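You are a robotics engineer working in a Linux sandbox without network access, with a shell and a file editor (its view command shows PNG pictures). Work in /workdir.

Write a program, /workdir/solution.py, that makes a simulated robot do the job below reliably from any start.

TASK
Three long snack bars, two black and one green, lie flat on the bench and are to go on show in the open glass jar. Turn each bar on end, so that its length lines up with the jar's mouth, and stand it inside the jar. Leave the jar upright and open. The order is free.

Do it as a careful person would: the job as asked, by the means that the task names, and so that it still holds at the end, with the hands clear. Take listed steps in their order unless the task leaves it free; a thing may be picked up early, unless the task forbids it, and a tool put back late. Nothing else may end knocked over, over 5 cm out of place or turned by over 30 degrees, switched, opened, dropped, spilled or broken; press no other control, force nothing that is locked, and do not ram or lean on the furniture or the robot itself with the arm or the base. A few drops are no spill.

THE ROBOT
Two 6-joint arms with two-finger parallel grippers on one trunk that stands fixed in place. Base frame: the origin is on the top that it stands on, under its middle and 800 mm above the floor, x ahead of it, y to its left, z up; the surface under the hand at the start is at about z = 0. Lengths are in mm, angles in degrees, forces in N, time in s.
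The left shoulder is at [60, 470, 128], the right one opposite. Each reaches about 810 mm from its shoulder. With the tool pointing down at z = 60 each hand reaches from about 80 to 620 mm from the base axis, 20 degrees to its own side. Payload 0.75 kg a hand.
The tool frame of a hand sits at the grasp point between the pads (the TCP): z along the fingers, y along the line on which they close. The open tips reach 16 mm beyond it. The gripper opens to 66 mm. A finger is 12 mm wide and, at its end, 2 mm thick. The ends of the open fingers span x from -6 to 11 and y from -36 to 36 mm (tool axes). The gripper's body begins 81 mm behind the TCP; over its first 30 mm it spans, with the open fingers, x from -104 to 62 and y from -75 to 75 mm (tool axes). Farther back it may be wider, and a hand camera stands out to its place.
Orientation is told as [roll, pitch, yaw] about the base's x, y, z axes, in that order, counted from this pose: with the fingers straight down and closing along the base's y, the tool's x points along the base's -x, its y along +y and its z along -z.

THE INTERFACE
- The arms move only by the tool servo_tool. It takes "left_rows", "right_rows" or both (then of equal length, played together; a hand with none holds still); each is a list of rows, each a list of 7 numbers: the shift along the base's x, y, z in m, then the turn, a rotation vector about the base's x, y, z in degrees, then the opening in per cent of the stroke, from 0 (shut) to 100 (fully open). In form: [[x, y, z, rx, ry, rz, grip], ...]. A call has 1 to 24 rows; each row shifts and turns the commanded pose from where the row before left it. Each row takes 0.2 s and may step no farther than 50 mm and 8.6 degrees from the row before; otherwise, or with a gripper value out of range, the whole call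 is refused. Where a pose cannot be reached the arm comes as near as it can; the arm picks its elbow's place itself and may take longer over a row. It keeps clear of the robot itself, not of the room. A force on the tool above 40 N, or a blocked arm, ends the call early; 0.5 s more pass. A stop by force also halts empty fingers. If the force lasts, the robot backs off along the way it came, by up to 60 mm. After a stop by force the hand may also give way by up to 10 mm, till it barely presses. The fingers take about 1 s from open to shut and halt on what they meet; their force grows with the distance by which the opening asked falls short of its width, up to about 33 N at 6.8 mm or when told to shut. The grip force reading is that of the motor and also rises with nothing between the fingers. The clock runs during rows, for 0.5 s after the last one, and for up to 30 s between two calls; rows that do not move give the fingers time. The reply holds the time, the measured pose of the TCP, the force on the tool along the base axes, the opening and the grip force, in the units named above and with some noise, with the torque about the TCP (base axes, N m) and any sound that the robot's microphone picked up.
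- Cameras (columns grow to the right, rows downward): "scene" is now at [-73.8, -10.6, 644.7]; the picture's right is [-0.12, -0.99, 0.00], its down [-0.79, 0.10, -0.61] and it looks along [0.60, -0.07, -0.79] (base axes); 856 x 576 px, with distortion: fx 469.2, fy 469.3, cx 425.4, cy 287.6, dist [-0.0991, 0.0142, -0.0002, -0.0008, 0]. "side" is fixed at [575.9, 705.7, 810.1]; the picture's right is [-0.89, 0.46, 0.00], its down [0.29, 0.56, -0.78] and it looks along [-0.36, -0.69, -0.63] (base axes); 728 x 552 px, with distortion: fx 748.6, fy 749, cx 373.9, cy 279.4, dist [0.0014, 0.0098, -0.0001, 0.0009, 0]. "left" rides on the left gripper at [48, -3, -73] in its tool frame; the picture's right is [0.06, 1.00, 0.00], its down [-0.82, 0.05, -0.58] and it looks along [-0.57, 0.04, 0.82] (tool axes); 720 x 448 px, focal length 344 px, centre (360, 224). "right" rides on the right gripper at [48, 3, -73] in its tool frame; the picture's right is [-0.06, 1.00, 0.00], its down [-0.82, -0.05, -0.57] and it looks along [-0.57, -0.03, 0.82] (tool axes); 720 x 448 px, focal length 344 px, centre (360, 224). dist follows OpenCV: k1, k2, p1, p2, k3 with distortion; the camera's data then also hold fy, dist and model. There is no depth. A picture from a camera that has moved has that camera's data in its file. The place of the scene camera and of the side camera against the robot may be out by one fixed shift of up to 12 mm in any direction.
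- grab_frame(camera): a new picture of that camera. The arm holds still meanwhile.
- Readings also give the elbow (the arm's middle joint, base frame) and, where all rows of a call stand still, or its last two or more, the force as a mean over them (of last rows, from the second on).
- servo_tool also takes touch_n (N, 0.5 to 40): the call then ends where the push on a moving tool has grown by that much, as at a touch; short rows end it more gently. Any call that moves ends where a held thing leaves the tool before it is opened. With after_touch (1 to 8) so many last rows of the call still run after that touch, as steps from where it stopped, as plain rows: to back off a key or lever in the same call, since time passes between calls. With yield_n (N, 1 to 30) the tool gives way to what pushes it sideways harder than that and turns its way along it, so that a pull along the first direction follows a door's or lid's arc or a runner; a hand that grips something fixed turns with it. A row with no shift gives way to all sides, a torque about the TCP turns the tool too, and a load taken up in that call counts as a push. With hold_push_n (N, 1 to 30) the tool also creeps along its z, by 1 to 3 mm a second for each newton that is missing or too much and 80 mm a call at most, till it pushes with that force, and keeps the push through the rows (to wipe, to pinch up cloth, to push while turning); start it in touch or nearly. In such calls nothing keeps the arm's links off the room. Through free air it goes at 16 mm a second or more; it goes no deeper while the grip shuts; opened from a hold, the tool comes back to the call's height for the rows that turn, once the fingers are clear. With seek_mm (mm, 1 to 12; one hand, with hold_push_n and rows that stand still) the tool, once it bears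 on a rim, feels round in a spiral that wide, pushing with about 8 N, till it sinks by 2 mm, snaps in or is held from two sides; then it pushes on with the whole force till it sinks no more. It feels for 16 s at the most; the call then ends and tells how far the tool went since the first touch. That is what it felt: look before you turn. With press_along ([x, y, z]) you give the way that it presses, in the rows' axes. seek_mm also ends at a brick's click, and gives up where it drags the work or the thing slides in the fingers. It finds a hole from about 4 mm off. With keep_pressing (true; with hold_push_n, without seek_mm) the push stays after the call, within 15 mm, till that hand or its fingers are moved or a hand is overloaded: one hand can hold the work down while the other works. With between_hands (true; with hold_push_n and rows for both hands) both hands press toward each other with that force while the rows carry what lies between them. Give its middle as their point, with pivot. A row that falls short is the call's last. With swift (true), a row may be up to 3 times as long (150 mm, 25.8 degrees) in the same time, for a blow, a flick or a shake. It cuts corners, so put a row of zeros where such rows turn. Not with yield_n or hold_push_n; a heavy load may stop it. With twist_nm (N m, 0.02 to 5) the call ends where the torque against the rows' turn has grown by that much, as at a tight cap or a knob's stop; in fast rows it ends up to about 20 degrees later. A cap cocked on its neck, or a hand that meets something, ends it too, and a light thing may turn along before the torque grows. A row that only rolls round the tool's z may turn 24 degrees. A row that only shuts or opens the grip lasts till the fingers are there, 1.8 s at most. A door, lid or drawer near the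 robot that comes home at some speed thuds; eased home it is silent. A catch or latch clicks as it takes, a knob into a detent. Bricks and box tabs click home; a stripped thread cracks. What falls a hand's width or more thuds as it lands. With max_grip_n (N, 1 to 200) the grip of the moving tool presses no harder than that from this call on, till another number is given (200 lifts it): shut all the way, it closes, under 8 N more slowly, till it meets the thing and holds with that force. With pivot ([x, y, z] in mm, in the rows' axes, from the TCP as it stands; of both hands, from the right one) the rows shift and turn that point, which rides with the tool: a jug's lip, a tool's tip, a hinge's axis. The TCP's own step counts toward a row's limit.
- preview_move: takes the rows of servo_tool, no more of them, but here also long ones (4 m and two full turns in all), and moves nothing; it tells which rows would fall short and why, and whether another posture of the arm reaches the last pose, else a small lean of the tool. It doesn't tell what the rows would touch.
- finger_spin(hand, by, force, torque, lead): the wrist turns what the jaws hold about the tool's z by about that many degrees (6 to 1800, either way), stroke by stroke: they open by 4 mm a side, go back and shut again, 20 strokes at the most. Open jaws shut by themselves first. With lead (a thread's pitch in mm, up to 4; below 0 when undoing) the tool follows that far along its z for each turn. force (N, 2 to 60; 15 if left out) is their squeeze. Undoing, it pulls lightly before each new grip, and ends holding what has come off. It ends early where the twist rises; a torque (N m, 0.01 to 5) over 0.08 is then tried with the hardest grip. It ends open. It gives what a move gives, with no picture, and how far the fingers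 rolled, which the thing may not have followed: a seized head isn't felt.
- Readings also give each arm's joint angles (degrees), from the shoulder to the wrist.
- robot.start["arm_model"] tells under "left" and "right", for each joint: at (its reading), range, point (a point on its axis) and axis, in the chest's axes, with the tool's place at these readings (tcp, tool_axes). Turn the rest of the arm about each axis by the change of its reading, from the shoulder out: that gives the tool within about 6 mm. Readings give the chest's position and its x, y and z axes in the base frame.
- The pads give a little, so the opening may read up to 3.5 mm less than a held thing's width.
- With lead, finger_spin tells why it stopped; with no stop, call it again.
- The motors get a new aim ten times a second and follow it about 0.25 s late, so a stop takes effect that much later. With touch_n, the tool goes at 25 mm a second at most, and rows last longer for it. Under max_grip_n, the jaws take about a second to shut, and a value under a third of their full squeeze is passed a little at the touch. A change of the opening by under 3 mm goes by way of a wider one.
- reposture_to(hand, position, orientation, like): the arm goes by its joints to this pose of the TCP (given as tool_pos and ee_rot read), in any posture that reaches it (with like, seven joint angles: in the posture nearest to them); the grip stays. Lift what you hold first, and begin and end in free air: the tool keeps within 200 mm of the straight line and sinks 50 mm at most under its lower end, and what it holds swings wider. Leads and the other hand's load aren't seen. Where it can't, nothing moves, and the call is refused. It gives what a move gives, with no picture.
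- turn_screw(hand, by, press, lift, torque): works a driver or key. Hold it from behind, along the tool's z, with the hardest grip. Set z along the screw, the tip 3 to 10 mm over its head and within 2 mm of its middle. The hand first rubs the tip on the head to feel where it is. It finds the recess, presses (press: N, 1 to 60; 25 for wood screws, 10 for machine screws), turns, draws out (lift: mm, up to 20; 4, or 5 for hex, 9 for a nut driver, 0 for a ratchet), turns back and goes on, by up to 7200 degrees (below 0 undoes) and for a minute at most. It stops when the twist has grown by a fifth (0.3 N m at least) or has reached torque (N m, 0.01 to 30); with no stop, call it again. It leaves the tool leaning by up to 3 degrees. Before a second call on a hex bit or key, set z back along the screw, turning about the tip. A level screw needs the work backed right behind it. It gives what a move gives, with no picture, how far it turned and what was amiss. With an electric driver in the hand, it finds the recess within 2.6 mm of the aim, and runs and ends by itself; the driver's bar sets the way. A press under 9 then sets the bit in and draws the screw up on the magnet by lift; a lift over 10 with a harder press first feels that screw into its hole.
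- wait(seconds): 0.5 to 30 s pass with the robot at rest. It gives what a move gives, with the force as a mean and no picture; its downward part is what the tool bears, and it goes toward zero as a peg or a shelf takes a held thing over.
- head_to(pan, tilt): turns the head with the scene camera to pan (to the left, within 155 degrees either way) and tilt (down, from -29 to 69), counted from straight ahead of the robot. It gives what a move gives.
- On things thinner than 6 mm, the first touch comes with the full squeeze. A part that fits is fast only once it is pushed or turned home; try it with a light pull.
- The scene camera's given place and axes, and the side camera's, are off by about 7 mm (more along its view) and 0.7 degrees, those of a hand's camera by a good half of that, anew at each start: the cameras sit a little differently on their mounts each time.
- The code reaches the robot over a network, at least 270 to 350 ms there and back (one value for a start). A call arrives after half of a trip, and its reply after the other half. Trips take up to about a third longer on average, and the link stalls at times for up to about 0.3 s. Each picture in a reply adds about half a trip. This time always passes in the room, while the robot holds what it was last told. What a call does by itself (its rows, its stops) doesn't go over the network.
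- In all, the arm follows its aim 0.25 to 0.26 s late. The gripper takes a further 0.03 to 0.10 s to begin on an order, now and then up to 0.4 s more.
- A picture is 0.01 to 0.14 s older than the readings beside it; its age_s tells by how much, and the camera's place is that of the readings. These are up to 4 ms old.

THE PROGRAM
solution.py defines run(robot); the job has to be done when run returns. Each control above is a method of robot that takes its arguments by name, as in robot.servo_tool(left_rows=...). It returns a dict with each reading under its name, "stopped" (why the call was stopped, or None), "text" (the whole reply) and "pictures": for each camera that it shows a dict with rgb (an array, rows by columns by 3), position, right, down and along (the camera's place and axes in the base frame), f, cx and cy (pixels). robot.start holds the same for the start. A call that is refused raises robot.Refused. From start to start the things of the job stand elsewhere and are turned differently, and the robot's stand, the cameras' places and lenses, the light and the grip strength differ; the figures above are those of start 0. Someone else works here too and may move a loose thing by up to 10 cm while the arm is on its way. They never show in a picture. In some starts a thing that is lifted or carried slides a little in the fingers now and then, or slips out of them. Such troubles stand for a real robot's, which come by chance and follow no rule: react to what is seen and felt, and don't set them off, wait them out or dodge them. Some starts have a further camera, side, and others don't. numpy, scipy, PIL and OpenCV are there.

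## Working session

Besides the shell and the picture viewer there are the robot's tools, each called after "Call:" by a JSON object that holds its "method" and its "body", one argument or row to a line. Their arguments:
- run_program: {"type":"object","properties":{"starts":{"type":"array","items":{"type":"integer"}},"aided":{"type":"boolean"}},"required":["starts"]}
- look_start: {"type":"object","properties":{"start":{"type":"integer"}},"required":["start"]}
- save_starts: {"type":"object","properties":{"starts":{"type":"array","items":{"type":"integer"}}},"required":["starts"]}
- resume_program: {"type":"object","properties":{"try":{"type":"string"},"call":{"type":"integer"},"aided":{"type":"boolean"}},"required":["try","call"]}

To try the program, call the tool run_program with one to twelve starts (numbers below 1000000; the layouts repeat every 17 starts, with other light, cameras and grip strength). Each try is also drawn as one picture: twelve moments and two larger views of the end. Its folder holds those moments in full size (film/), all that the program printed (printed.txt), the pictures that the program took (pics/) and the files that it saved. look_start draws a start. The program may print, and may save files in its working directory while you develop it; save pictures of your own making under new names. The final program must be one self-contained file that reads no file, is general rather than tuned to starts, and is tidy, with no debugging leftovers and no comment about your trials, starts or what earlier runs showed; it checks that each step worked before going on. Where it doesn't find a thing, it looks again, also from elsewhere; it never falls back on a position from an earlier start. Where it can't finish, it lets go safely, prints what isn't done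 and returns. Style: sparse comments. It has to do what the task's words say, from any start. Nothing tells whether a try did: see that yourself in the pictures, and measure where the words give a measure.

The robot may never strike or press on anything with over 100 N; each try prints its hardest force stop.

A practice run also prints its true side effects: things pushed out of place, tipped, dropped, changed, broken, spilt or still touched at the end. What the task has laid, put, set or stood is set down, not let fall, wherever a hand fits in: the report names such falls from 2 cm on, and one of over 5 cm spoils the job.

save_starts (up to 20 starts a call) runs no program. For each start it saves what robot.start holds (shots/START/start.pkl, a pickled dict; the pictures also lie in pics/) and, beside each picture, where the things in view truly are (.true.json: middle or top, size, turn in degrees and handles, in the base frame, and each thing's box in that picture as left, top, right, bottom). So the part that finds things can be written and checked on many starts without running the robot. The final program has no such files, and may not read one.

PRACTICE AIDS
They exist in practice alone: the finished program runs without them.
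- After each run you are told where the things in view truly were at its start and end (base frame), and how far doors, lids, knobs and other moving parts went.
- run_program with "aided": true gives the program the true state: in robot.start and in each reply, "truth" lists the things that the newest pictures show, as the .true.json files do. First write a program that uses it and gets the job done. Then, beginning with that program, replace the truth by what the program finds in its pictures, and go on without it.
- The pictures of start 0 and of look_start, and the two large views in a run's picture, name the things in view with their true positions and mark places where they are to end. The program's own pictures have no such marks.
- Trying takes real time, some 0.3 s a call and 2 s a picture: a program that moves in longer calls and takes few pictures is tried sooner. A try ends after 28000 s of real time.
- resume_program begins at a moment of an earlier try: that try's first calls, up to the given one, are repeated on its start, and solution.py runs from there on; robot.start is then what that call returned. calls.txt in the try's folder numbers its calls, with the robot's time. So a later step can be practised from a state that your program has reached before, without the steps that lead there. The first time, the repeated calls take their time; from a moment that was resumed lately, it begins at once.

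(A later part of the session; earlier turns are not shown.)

View /workdir/pics/m0.png

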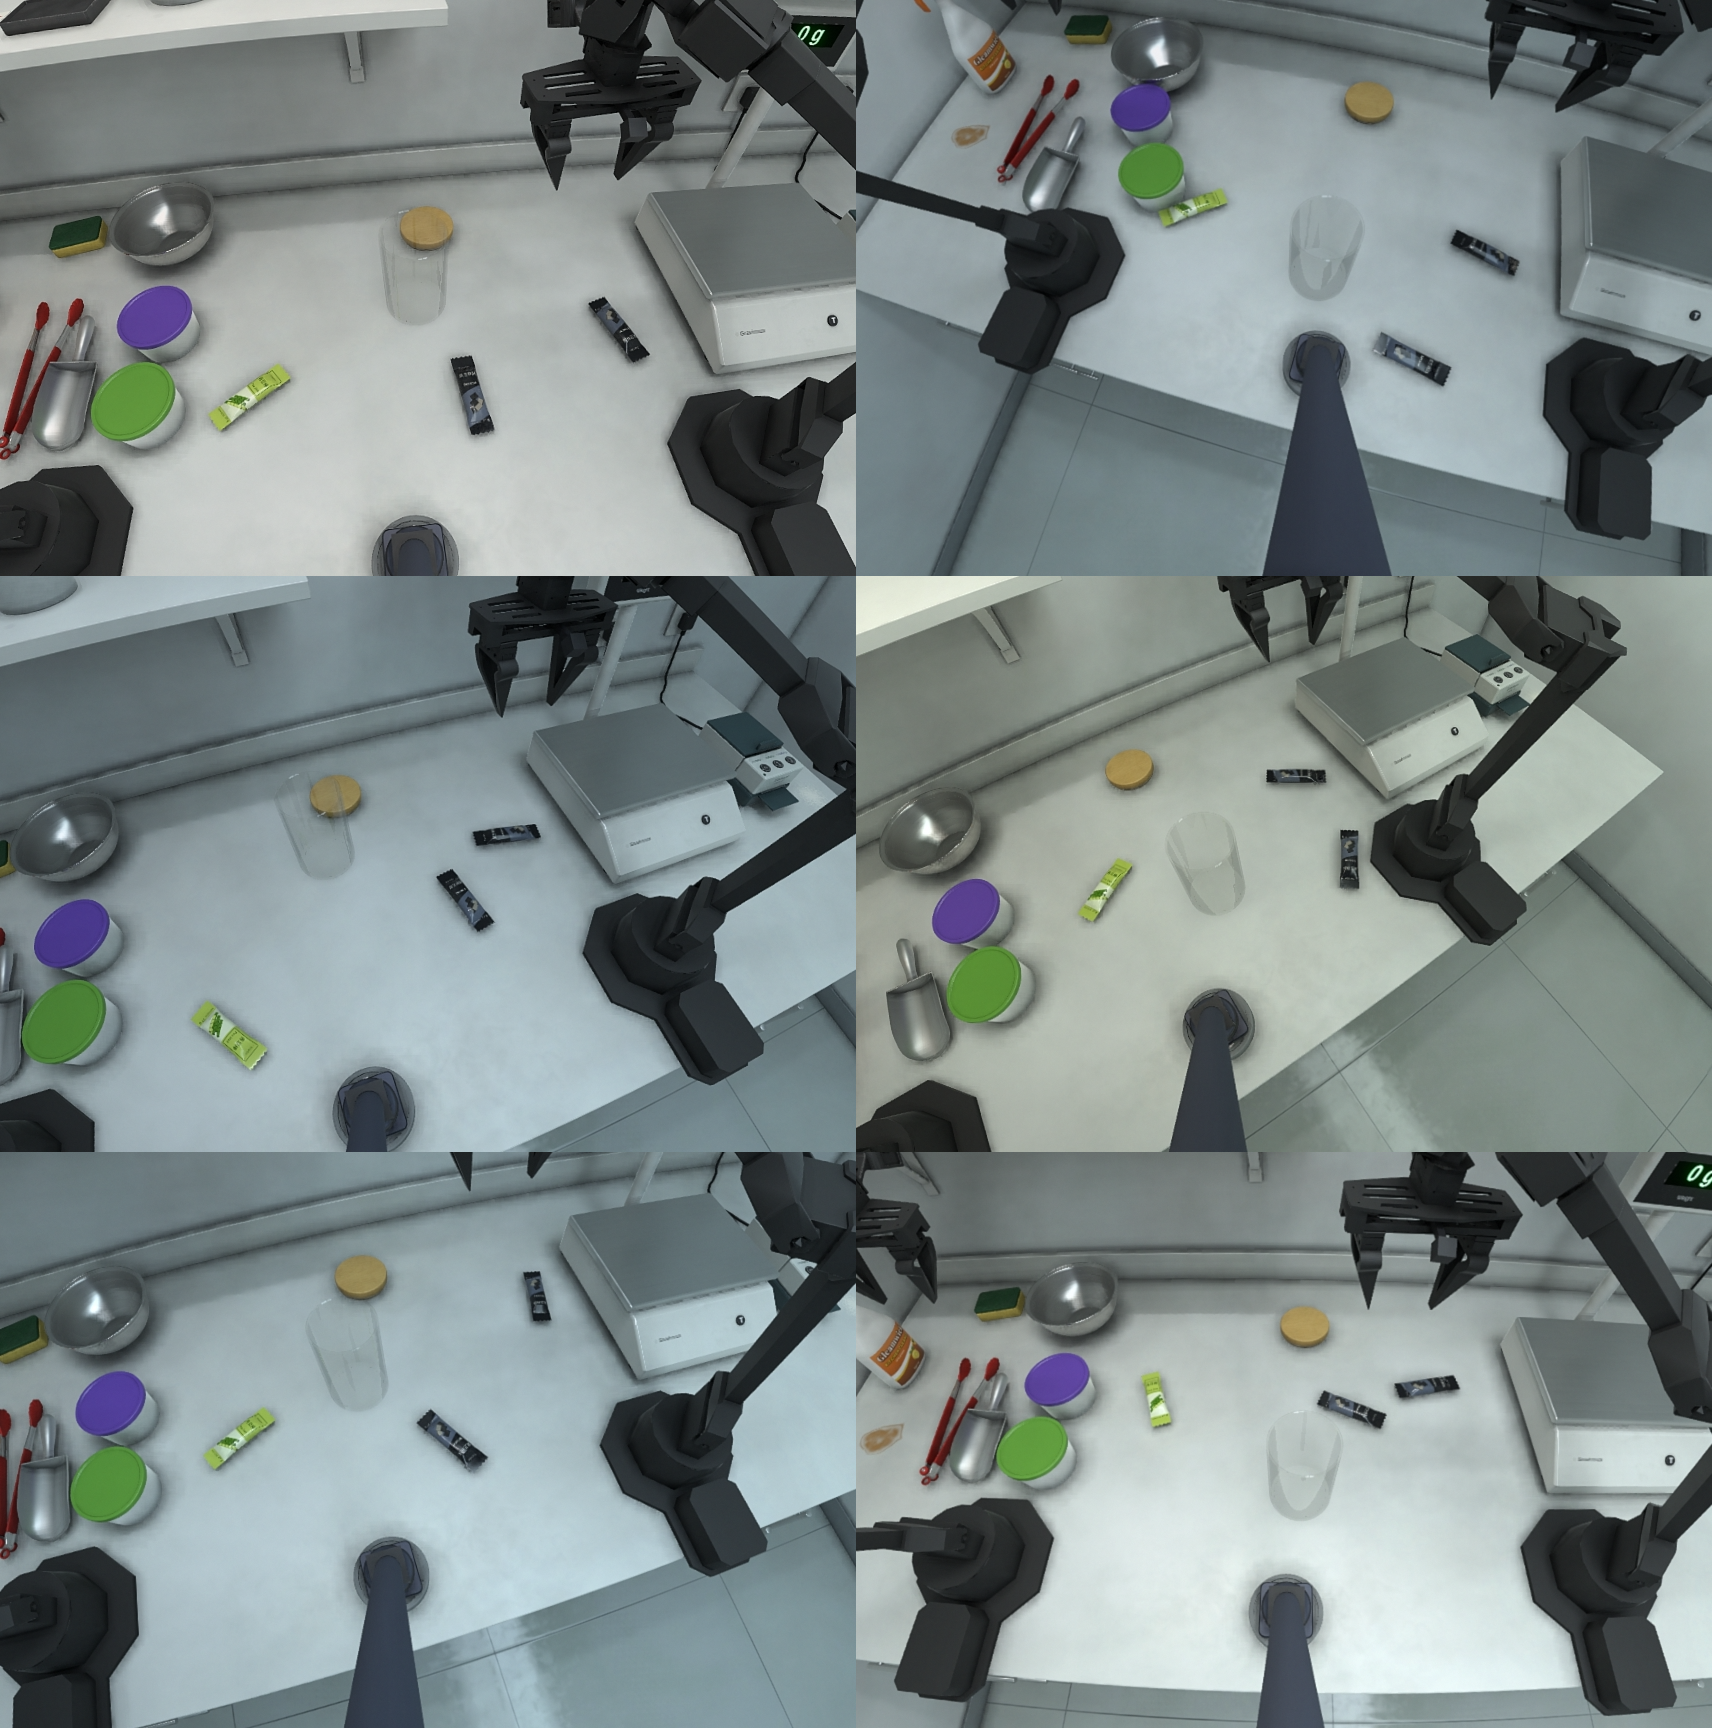

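View /workdir/pics/m1.png

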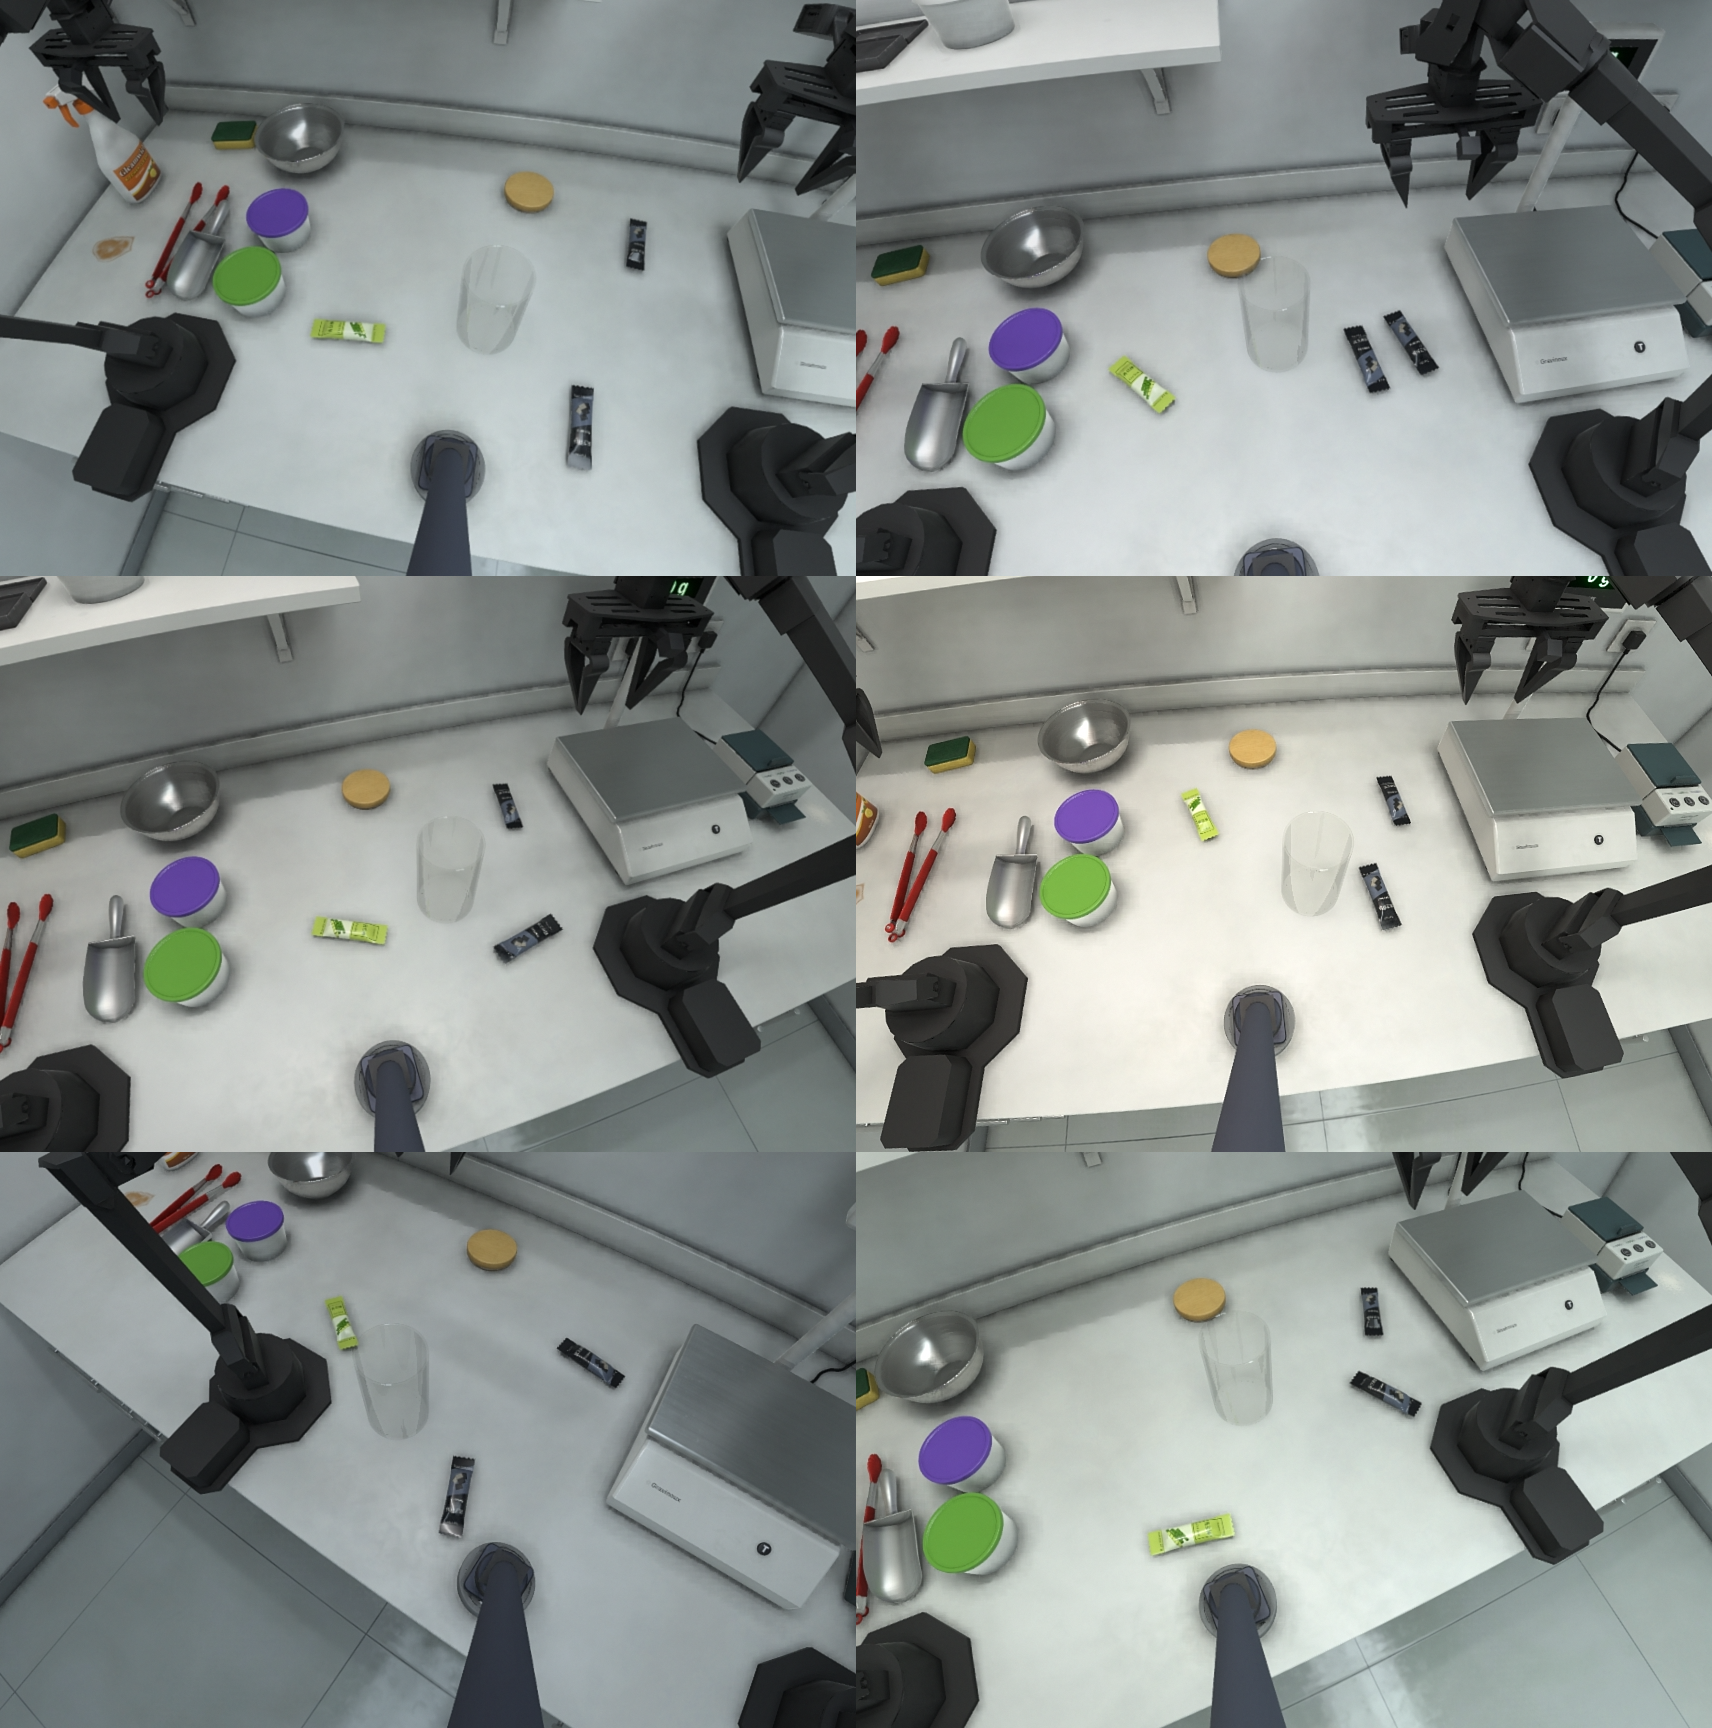

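View /workdir/pics/m2.png

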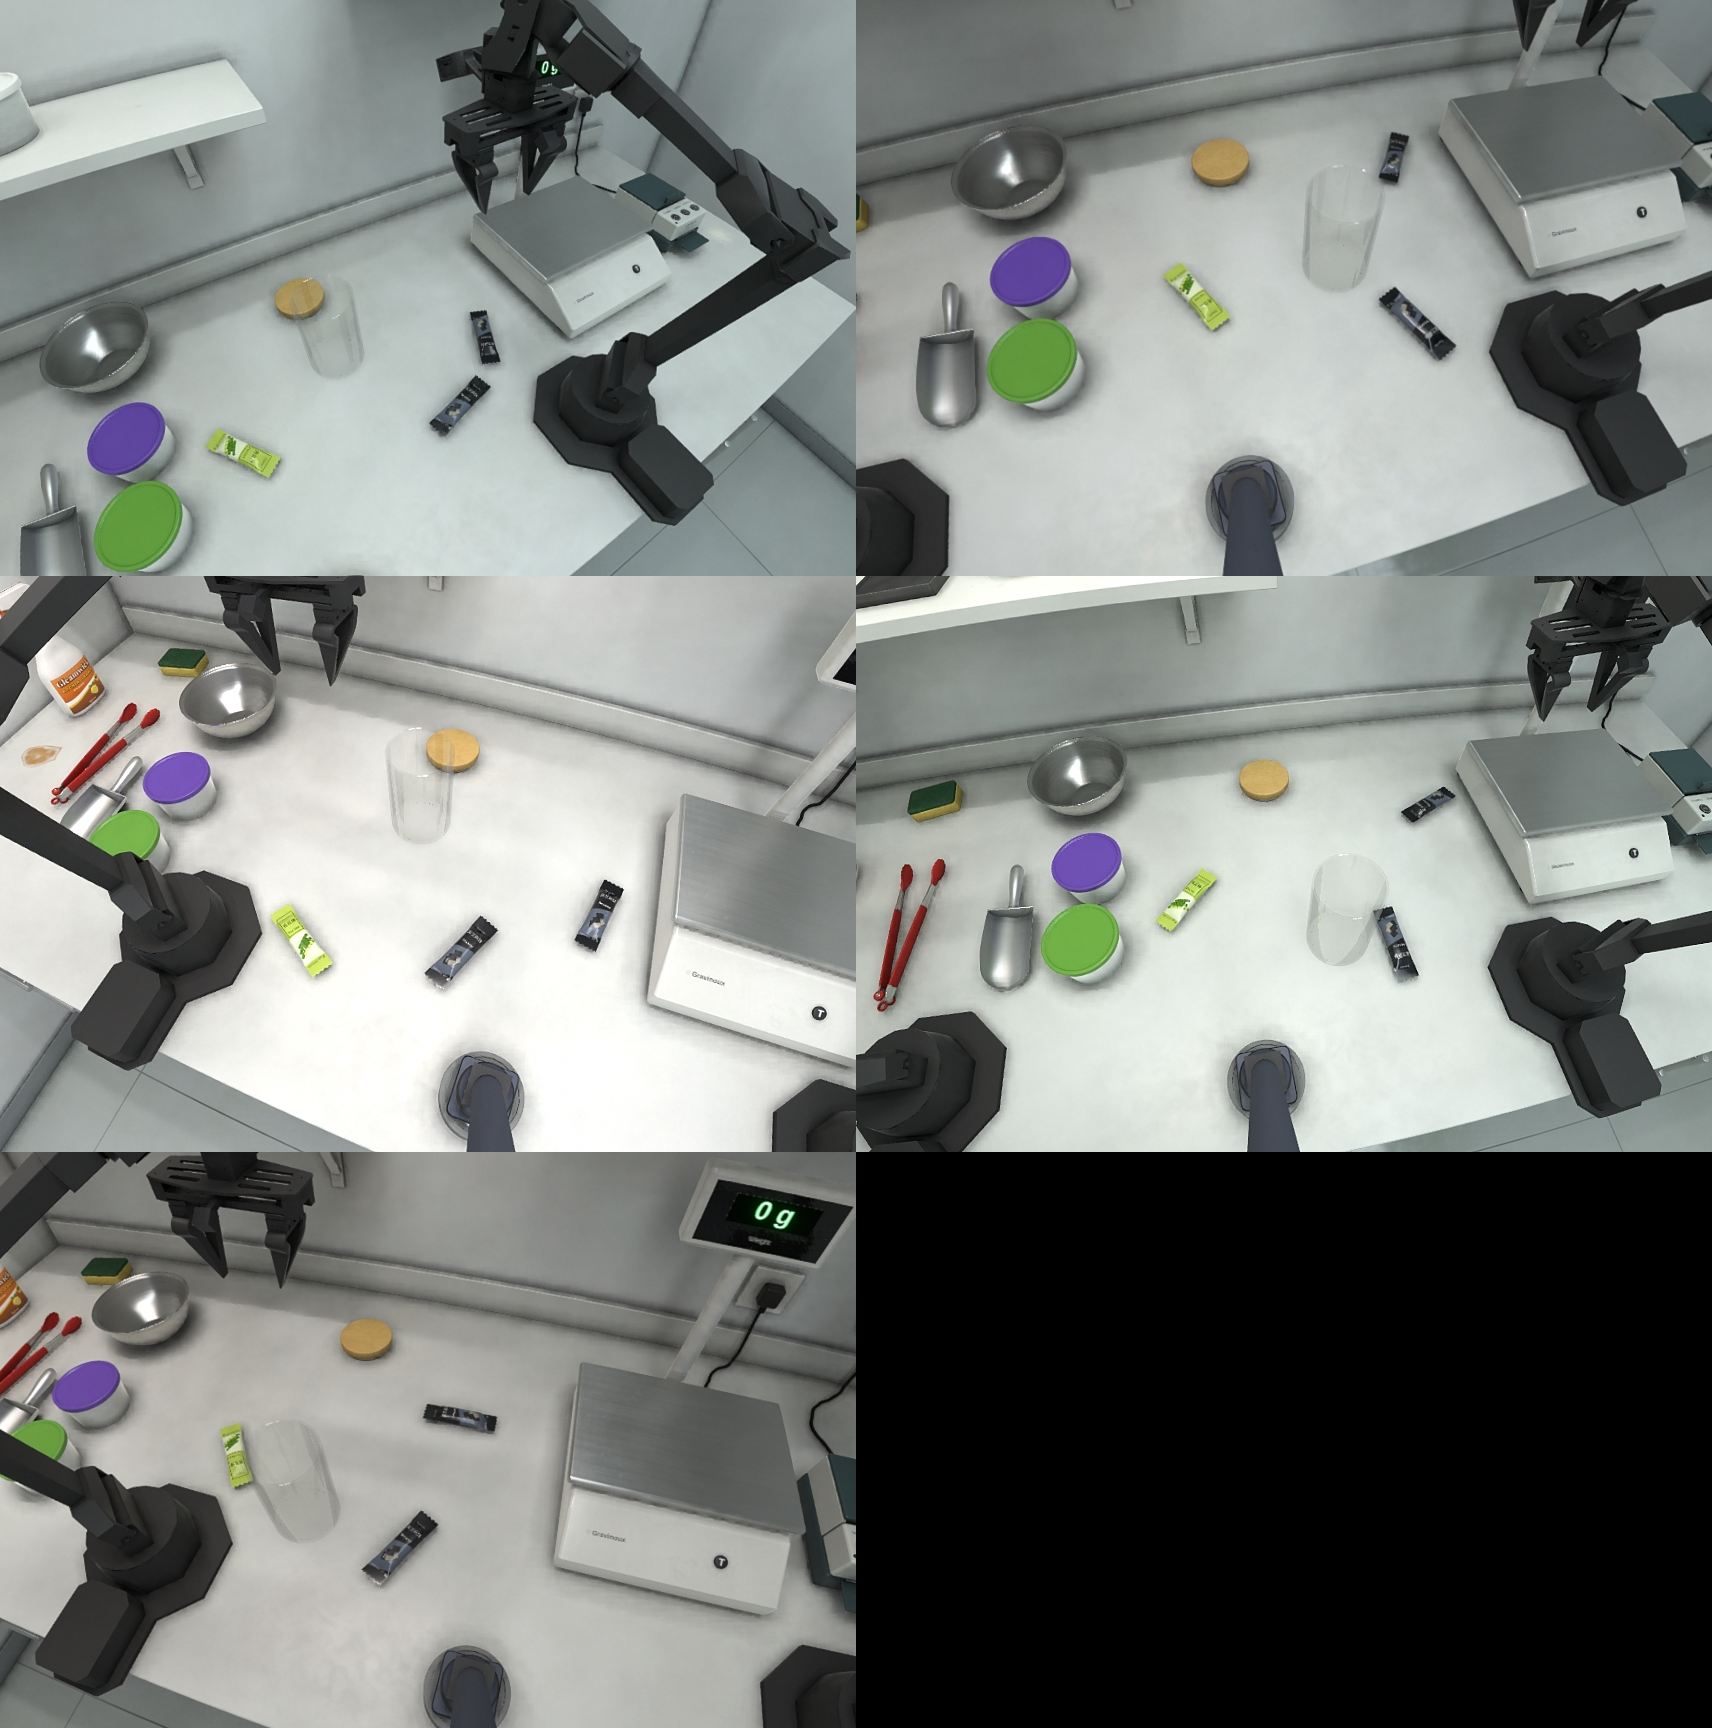

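```bash
cd /workdir; python3 -c "
import cv2,numpy as np
def c(f,x,y,w,h,s): return cv2.resize(cv2.imread(f)[y:y+h,x:x+w],None,fx=s,fy=s,interpolation=cv2.INTER_CUBIC)
a=c('shots/0/pics/000_scene.png',500,20,200,180,3)
a=(255*(a/255.)**0.5).astype(np.uint8)
b=c('shots/5/pics/000_scene.png',380,210,200,180,3)
d=c('shots/0/pics/000_side.png',130,0,200,180,3)
d=(255*(d/255.)**0.5).astype(np.uint8)
e=c('shots/0/pics/000_side.png',190,225,200,180,3)
cv2.imwrite('pics/z.png',np.vstack([np.hstack([a,b]),np.hstack([d,e])]))
"
```

```text
(no output)
```

View /workdir/pics/z.png

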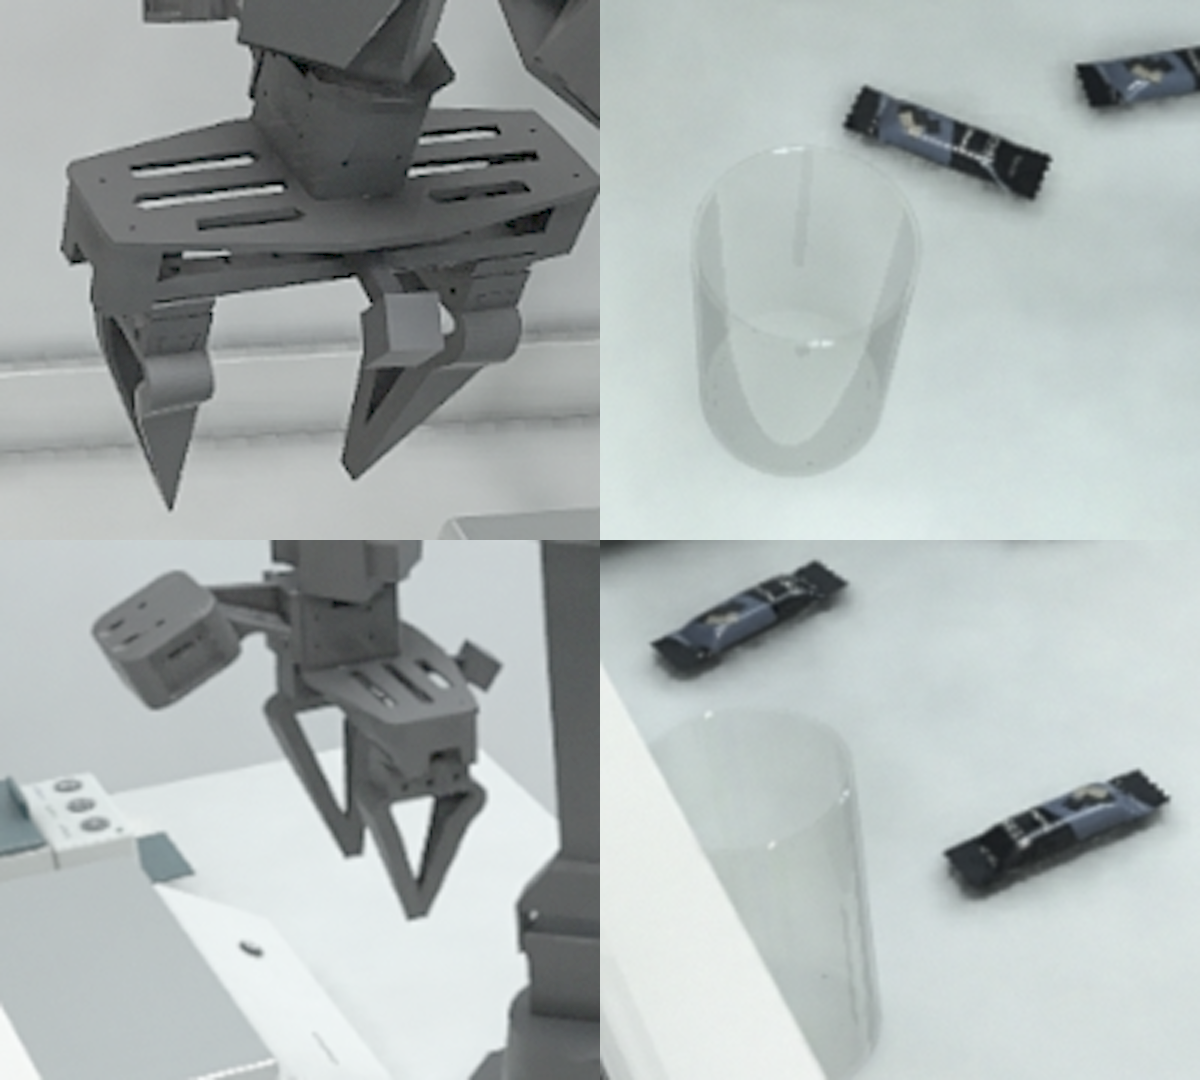

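```bash
mkdir -p /workdir/dev; cd /workdir/dev; cat > lib0.py <<'E'
import numpy as np, pickle, time, cv2
from scipy.spatial.transform import Rotation as Rot
R0 = np.diag([-1.0, 1.0, -1.0])
def rpy2R(r): return Rot.from_euler('xyz', r, degrees=True).as_matrix() @ R0
def R2rpy(R): return Rot.from_matrix(R @ R0).as_euler('xyz', degrees=True)
def rot(axis, deg):
    a=np.asarray(axis,float); return Rot.from_rotvec(a/np.linalg.norm(a)*np.radians(deg)).as_matrix()
LOG=[]
def slim(r):
    o={k:v for k,v in r.items() if k not in('pictures','text')}
    o['pictures']={c:{k:v for k,v in p.items() if k!='rgb'} for c,p in r.get('pictures',{}).items()}
    return o
class Arm:
    def __init__(s,robot,side):
        s.rb=robot; s.side=side; s.r=robot.start
        s.p,s.R=s.meas(); s.g=100
    def meas(s):
        return np.array(s.r[s.side+'_tool_pos']), rpy2R(s.r[s.side+'_ee_rot'])
    def rows(s,rows,tag='',**kw):
        s.r=s.rb.servo_tool(**{s.side+'_rows':rows},**kw)
        p,R=s.meas()
        print(tag,'t',s.r['time_s'],'cmd',s.p.round(1),'err',(p-s.p).round(1),'rot',np.degrees(Rot.from_matrix(R@s.R.T).as_rotvec()).round(1),'F',s.r[s.side+'_force'],'w',s.r[s.side+'_gripper_width'],s.r[s.side+'_grasp_force'],'q',s.r[s.side+'_joint angles'],s.r['stopped'])
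        LOG.append((tag,s.p.copy(),s.R.copy(),slim(s.r)))
        return s.r
    def go(s,p=None,R=None,g=None,step=30,ang=7,hold=0,tag='',**kw):
        p=s.p if p is None else np.array(p,float); R=s.R if R is None else R
        if g is not None: s.g=g
        d=p-s.p; w=np.degrees(Rot.from_matrix(R@s.R.T).as_rotvec())
        n=max(1,int(np.ceil(max(np.linalg.norm(d)/step,np.linalg.norm(w)/ang))))
        rows=[list(d/n/1000)+list(w/n)+[s.g]]*n+[[0]*6+[s.g]]*hold
        s.p,s.R=p,R
        for i in range(0,len(rows),24): r=s.rows(rows[i:i+24],tag,**kw)
        return r
    def shot(s,cam,tag):
        r=s.rb.grab_frame(camera=cam)
        pic=r['pictures'][cam]
        cv2.imwrite(f'my_{tag}_{cam}.png',pic['rgb'][:,:,::-1])
        LOG.append((f'my_{tag}_{cam}',s.p.copy(),s.R.copy(),slim(r)))
        return r
def dump(): pickle.dump(LOG,open('log.pkl','wb'))
E
cat > e1.py <<'E'
def run(robot):
    import os
    print(os.getcwd(), [a for a in dir(robot) if not a.startswith('_')])
    a=Arm(robot,'right')
    r=a.go(a.p+[0,0,-20],tag='first')
    print(r['text']); print(r.keys(), list(r['pictures']))
    for i in range(3): a.go(tag='still')
    r=robot.preview_move(right_rows=[[0.3,0.2,0,0,0,0,100]]); print(r)
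    r=robot.head_to(pan=-30,tilt=35); print(r['text'],list(r['pictures']))
    # gripper silhouettes
    P=np.array([200,-170,330.])
    k=0
    for yaw,pitch in [(0,0),(45,0),(90,0),(135,0),(90,-30),(60,-30),(0,-30),(-45,0),(0,0)]:
        a.go(P,rot([0,0,1],yaw-30)@rot([0,1,0],pitch)@R0,tag=f'g{k}')
        a.shot('scene',f'g{k}'); k+=1
    for g in (50,0,100):
        a.go(g=g,hold=4,tag=f'g{k}'); a.shot('scene',f'g{k}'); r=a.shot('right',f'g{k}'); k+=1
    print(r['text'], r.keys())
    dump()
E
cat lib0.py e1.py > ../solution.py
```

```text
(no output)
```

Call:
{"method": "run_program", "body": {
  "starts": [0],
  "aided": true
}}

```text
start 0: the program ran to its end; ended at 43 s after 33 calls; force stops 0; side effects: none; picture: runs/002_start0/film.png
truly, at the start (base frame, mm): sesame bar middle [213.0, -105.0, 10.0], turned -85.0 degrees; glass storage jar middle [394.0, -43.0, 82.0], turned 170.0 degrees; pea stick pack middle [247.0, 219.0, 10.0], turned -143.0 degrees; sesame bar middle [293.0, -361.0, 10.0], turned 106.0 degrees; stock card middle [586.0, 530.0, 430.0], turned -90.0 degrees; purple tub lid middle [370.0, 364.0, 64.0], turned -90.0 degrees; green tub lid middle [230.0, 364.0, 64.0], turned -90.0 degrees; ink pad middle [606.0, 375.0, 438.0], turned -90.0 degrees; sweet scoop middle [300.0, 499.0, 21.0], turned 2.0 degrees; tub with the purple lid middle [370.0, 364.0, 33.0], turned -90.0 degrees; tub with the green lid middle [230.0, 364.0, 33.0], turned -90.0 degrees; tongs middle [326.0, 590.0, 15.0], turned 0.0 degrees; spray bottle middle [440.0, 750.0, 135.0], turned 0.0 degrees; tub with the white lid middle [606.0, 220.0, 463.0], turned -90.0 degrees; white tub lid middle [606.0, 220.0, 494.0], turned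 -90.0 degrees; steel mixing bowl middle [580.0, 394.0, 40.0], turned -90.0 degrees
truly, at the end (base frame, mm): sesame bar middle [213.0, -105.0, 10.0], turned -85.0 degrees; glass storage jar middle [394.0, -43.0, 82.0], turned 170.0 degrees; pea stick pack middle [247.0, 219.0, 10.0], turned -143.0 degrees; sesame bar middle [293.0, -361.0, 10.0], turned 106.0 degrees; stock card middle [586.0, 530.0, 430.0], turned -90.0 degrees; purple tub lid middle [370.0, 364.0, 64.0], turned -90.0 degrees; green tub lid middle [230.0, 364.0, 64.0], turned -90.0 degrees; ink pad middle [606.0, 375.0, 438.0], turned -90.0 degrees; sweet scoop middle [300.0, 499.0, 21.0], turned 2.0 degrees; tub with the purple lid middle [370.0, 364.0, 33.0], turned -90.0 degrees; tongs middle [326.0, 590.0, 15.0], turned 0.0 degrees; spray bottle middle [440.0, 750.0, 135.0], turned 0.0 degrees; tub with the white lid middle [606.0, 220.0, 463.0], turned -90.0 degrees; white tub lid middle [606.0, 220.0, 494.0], turned -90.0 degrees; steel mixing bowl middle [580.0, 394.0, 40.0], turned -90.0 degrees
2, 0.02]
left_gripper_width: 66.0
left_grasp_force: 0.1
left_joint angles: [0.1, -17.8, 0.0, 85.1, -0.1, 113.1, 0.0]
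left_elbow: [26.8, 470.4, 429.5]
right_tool_pos: [283.1, -213.2, 326.8]
right_ee_rot: [-1.1, 1.1, 0.0]
right_force: [6.9, 8.6, 7.6]
right_moment: [-0.15, 0.18, -0.02]
right_gripper_width: 65.8
right_grasp_force: 0.1
right_joint angles: [48.9, 0.6, 0.0, 70.2, 0.2, 110.9, 49.0]
right_elbow: [103.7, -420.8, 426.6]
chest position: [0.0, 0.0, 128.1]
chest axes: [[1.0, 0.0, 0.0], [0.0, 1.0, 0.0], [0.0, 0.0, 1.0]]
head pan, tilt: [-30.0, 35.0] []
g0 t 8.1 cmd [ 200. -170.  330.] err [ 1.3  2.2 -4. ] rot [-1.2 -0.   0.2] F [4.1, 9.1, 5.7] w 65.8 0.1 q [65.2, -1.2, 0.0, 72.5, -0.5, 109.8, 94.9] None
g1 t 10.9 cmd [ 200. -170.  330.] err [ 0.3  2.6 -4.3] rot [-0.7  0.3 -0.4] F [1.6, 5.0, -0.9] w 65.8 0.1 q [65.1, -1.4, 0.0, 72.8, 0.1, 109.5, 50.5] None
g2 t 13.7 cmd [ 200. -170.  330.] err [-0.1  2.1 -4.1] rot [-0.4  1.1 -0.3] F [-0.1, 2.7, -1.5] w 65.8 0.0 q [64.7, -1.5, 0.0, 72.8, 0.8, 109.6, 5.2] None
g3 t 16.6 cmd [ 200. -170.  330.] err [-0.7 -0.5 -1.7] rot [-0.8  1.4 -0.2] F [-2.7, -6.7, -9.9] w 65.8 0.0 q [64.5, -1.5, 0.0, 72.3, 1.0, 110.6, -40.0] None
g4 t 19.7 cmd [ 200. -170.  330.] err [-0.1  1.1 -2.3] rot [-0.7  0.9  0.6] F [5.3, 8.8, 7.4] w 65.8 0.0 q [66.6, -21.6, 0.0, 97.4, -2.5, 75.4, 6.0] None
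g5 t 22.1 cmd [ 200. -170.  330.] err [-2.2 -3.   0.3] rot [0.4 0.3 0.6] F [0.8, -8.3, -7.7] w 65.8 0.1 q [77.8, -18.9, 0.0, 95.0, -21.3, 82.7, 46.0] None
g6 t 25.4 cmd [ 200. -170.  330.] err [-2.1 -1.4  1.3] rot [-0.4 -0.4  1.1] F [-1.7, -12.4, -9.3] w 65.8 0.2 q [82.0, 0.3, 0.0, 75.1, -31.1, 113.2, 100.4] None
g7 t 28.6 cmd [ 200. -170.  330.] err [ 0.4  3.1 -4.3] rot [-2.3 -0.4  0.4] F [5.3, 13.2, 10.2] w 65.8 0.0 q [66.0, -0.6, 0.0, 71.8, -1.4, 110.6, 140.0] None
g8 t 31.4 cmd [ 200. -170.  330.] err [ 0.6  3.3 -4.2] rot [-1.3 -0.3 -0.4] F [5.5, 11.4, 8.7] w 65.8 0.2 q [65.6, -1.0, 0.0, 72.3, -0.7, 109.9, 95.7] None
g9 t 34.3 cmd [ 200. -170.  330.] err [ 0.5  2.8 -3.9] rot [-1.2 -0.3  0.1] F [1.2, 4.8, 0.6] w 33.0 0.1 q [65.6, -1.2, 0.0, 72.4, -0.8, 109.8, 95.2] None
g10 t 37.6 cmd [ 200. -170.  330.] err [ 0.4  2.6 -3.6] rot [-1.2 -0.3  0.1] F [3.8, 8.1, 5.6] w 0.2 26.1 q [65.6, -1.2, 0.0, 72.4, -0.8, 109.8, 95.2] None
g11 t 41.6 cmd [ 200. -170.  330.] err [ 0.1  2.3 -3.3] rot [-1.2 -0.3  0.1] F [2.4, 4.1, 0.8] w 65.5 0.0 q [65.6, -1.3, 0.0, 72.5, -0.8, 109.8, 95.2] None
taken dict_keys(['stopped', 'text', 'taken', 'truth', 'pictures'])
```

```bash
cd /workdir/runs/002_start0; ls . pics; head -c 3500 printed.txt; cat calls.txt | head -12; python3 -c "
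import cv2,numpy as np
ims=[cv2.imread(f'my_g{k}_scene.png')[60:460,250:650] for k in range(12)]
ims=[(255*(a/255.)**0.6).astype(np.uint8) for a in ims]
cv2.imwrite('/workdir/pics/z.png',np.vstack([np.hstack(ims[k:k+4]) for k in (0,4,8)]))
"
```

```text
.:
calls.txt
film
film.png
log.pkl
my_g0_scene.png
my_g10_right.png
my_g10_scene.png
my_g11_right.png
my_g11_scene.png
my_g1_scene.png
my_g2_scene.png
my_g3_scene.png
my_g4_scene.png
my_g5_scene.png
my_g6_scene.png
my_g7_scene.png
my_g8_scene.png
my_g9_right.png
my_g9_scene.png
pics
printed.txt
solution.py

pics:
000_left.json
000_left.png
000_right.json
000_right.png
000_scene.json
000_scene.png
000_side.json
000_side.png
009_scene.json
009_scene.png
011_scene.json
011_scene.png
013_scene.json
013_scene.png
015_scene.json
015_scene.png
017_scene.json
017_scene.png
019_scene.json
019_scene.png
021_scene.json
021_scene.png
023_scene.json
023_scene.png
025_scene.json
025_scene.png
027_scene.json
027_scene.png
028_right.json
028_right.png
030_scene.json
030_scene.png
031_right.json
031_right.png
033_scene.json
033_scene.png
034_right.json
034_right.png
/workdir/runs/002_start0 ['Refused', 'start']
first t 1.1 cmd [ 281.4 -214.6  331. ] err [ 2.2  2.2 -3.6] rot [-0.6  0.6  0. ] F [8.8, 10.8, 10.3] w 65.8 0.0 q [48.9, 0.7, 0.0, 69.8, 0.2, 111.0, 49.0] None
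time_s: 1.1
left_tool_pos: [300.7, 470.1, 347.6]
left_ee_rot: [0.1, 0.4, 0.1]
left_force: [-2.3, -0.6, -3.1]
left_moment: [0.03, -0.27, 0.03]
left_gripper_width: 66.0
left_grasp_force: 0.0
left_joint angles: [0.1, -17.8, 0.0, 85.2, -0.1, 113.0, 0.0]
left_elbow: [26.8, 470.4, 429.5]
right_tool_pos: [283.6, -212.4, 327.4]
right_ee_rot: [-1.0, 1.1, 0.0]
right_force: [8.8, 10.8, 10.3]
right_moment: [-0.23, 0.07, -0.08]
right_gripper_width: 65.8
right_grasp_force: 0.0
right_joint angles: [48.9, 0.7, 0.0, 69.8, 0.2, 111.0, 49.0]
right_elbow: [100.5, -424.3, 425.8]
right joints allow a turn about the tool's z of: [120.0, -220.0]
chest position: [0.0, 0.0, 128.1]
chest axes: [[1.0, 0.0, 0.0], [0.0, 1.0, 0.0], [0.0, 0.0, 1.0]]
head pan, tilt: [-7.0, 52.6]
dict_keys(['stopped', 'text', 'time_s', 'left_tool_pos', 'left_ee_rot', 'left_force', 'left_moment', 'left_gripper_width', 'left_grasp_force', 'left_joint angles', 'left_elbow', 'right_tool_pos', 'right_ee_rot', 'right_force', 'right_moment', 'right_gripper_width', 'right_grasp_force', 'right_joint angles', 'right_elbow', "right joints allow a turn about the tool's z of", 'chest position', 'chest axes', 'head pan, tilt', 'truth', 'pictures']) []
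still t 2.1 cmd [ 281.4 -214.6  331. ] err [ 1.9  1.8 -4.2] rot [-0.7  0.7  0. ] F [9.3, 10.1, 10.5] w 65.8 0.0 q [48.9, 0.7, 0.0, 70.0, 0.2, 110.9, 49.0] None
still t 3.2 cmd [ 281.4 -214.6  331. ] err [ 1.8  1.7 -4.2] rot [-0.7  0.7  0. ] F [8.1, 9.0, 9.0] w 65.8 0.0 q [48.9, 0.6, 0.0, 70.1, 0.2, 110.9, 49.0] None
still t 4.3 cmd [ 281.4 -214.6  331. ] err [ 1.8  1.6 -4.2] rot [-0.7  0.7  0. ] F [7.7, 9.0, 8.2] w 65.8 0.1 q [48.9, 0.6, 0.0, 70.1, 0.2, 110.9, 49.0] None
{'stopped': None, 'text': 'right hand would fall short: row 1 (row 1: joint 5 at its end (1 is at the shoulder); short by 249.0 mm and 0.0 degrees; no clear posture reaches the last pose from here)', 'right hand would fall short': 'row 1 (row 1: joint 5 at its end (1 is at the shoulder); short by 249.0 mm and 0.0 degrees; no clear posture reaches the last pose from here)', 'truth': [{'name': 'sesame bar', 'centre': [213.0, -105.0, 10.0], 'size': [34.0, 125.0, 20.0], 'yaw': -85.0, 'tilt': 0, 'foot_top_z': [0.0, 20.0]}, {'name': 'glass storage jar', 'centre': [394.0, -43.0, 82.0], 'size': [100.0, 100.0, 164.0], 'yaw': 170.0, 'tilt': 0, 'foot_top_z': [0.0, 164.0]}, {'name': 'pea stick pack', 'centre': [247.0, 219.0, 10.0], 'size': [34.0, 125.0, 20.0], 'yaw': -143.0, 'tilt': 0, 'foot_top_z': [0.0, 20.0]}, {'name': 'sesame bar', 'centre': [293.0, -361.0, 10.0], 'size': [34.0, 125.0, 20.0], 'yaw': 106.0, 'tilt': 0, 'foot_top_z': [0.0, 20.0]}, {'name': 'stock card', 'centre': [586.0, 530.0, 430.0], 'size': [127.0, 76.0, 0.0], 'yaw': -90.0, 'tilt': 0, 'foot_top_z': [430.0, 430.0]}, {'name': 'purple tub lid', 'centre': [370.0, 364.0, 64.0], 'size': [116.0, 116.0, 10.0], 'yaw': -90.0, 'tilt': 0, 'foot_top_z': [60.0, 69.0]}, {'name': 'green tub lid', 'centre': [230.0, 364.0, 64.0], 'size': [116.0, 116.0, 10.0], 'yaw':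 -90.0, 'tilt': 0, 'foot_top_z': [60.0, 69.0]}, {'name': 'ink pad', 'centre': [606.0, 375.0, 438.0], 'size': [110.0, 144.0, 16.0], 'yaw': -90.0, 'tilt': 0, 'foot_top_z': [430.0, 446.0]}, {'name': 'sweet scoop', 'centre': [300.0, 499.0, 21.0], 'size': [219.0, 75.0, 41.0], 'yaw': 2.0,1 1.1 s servo_tool
2 2.1 s servo_tool
3 3.2 s servo_tool
4 4.3 s servo_tool
5 4.6 s preview_move
6 6.2 s head_to
7 8.1 s servo_tool
8 8.4 s grab_frame
9 10.9 s servo_tool
10 11.2 s grab_frame
11 13.7 s servo_tool
12 14.1 s grab_frame
```

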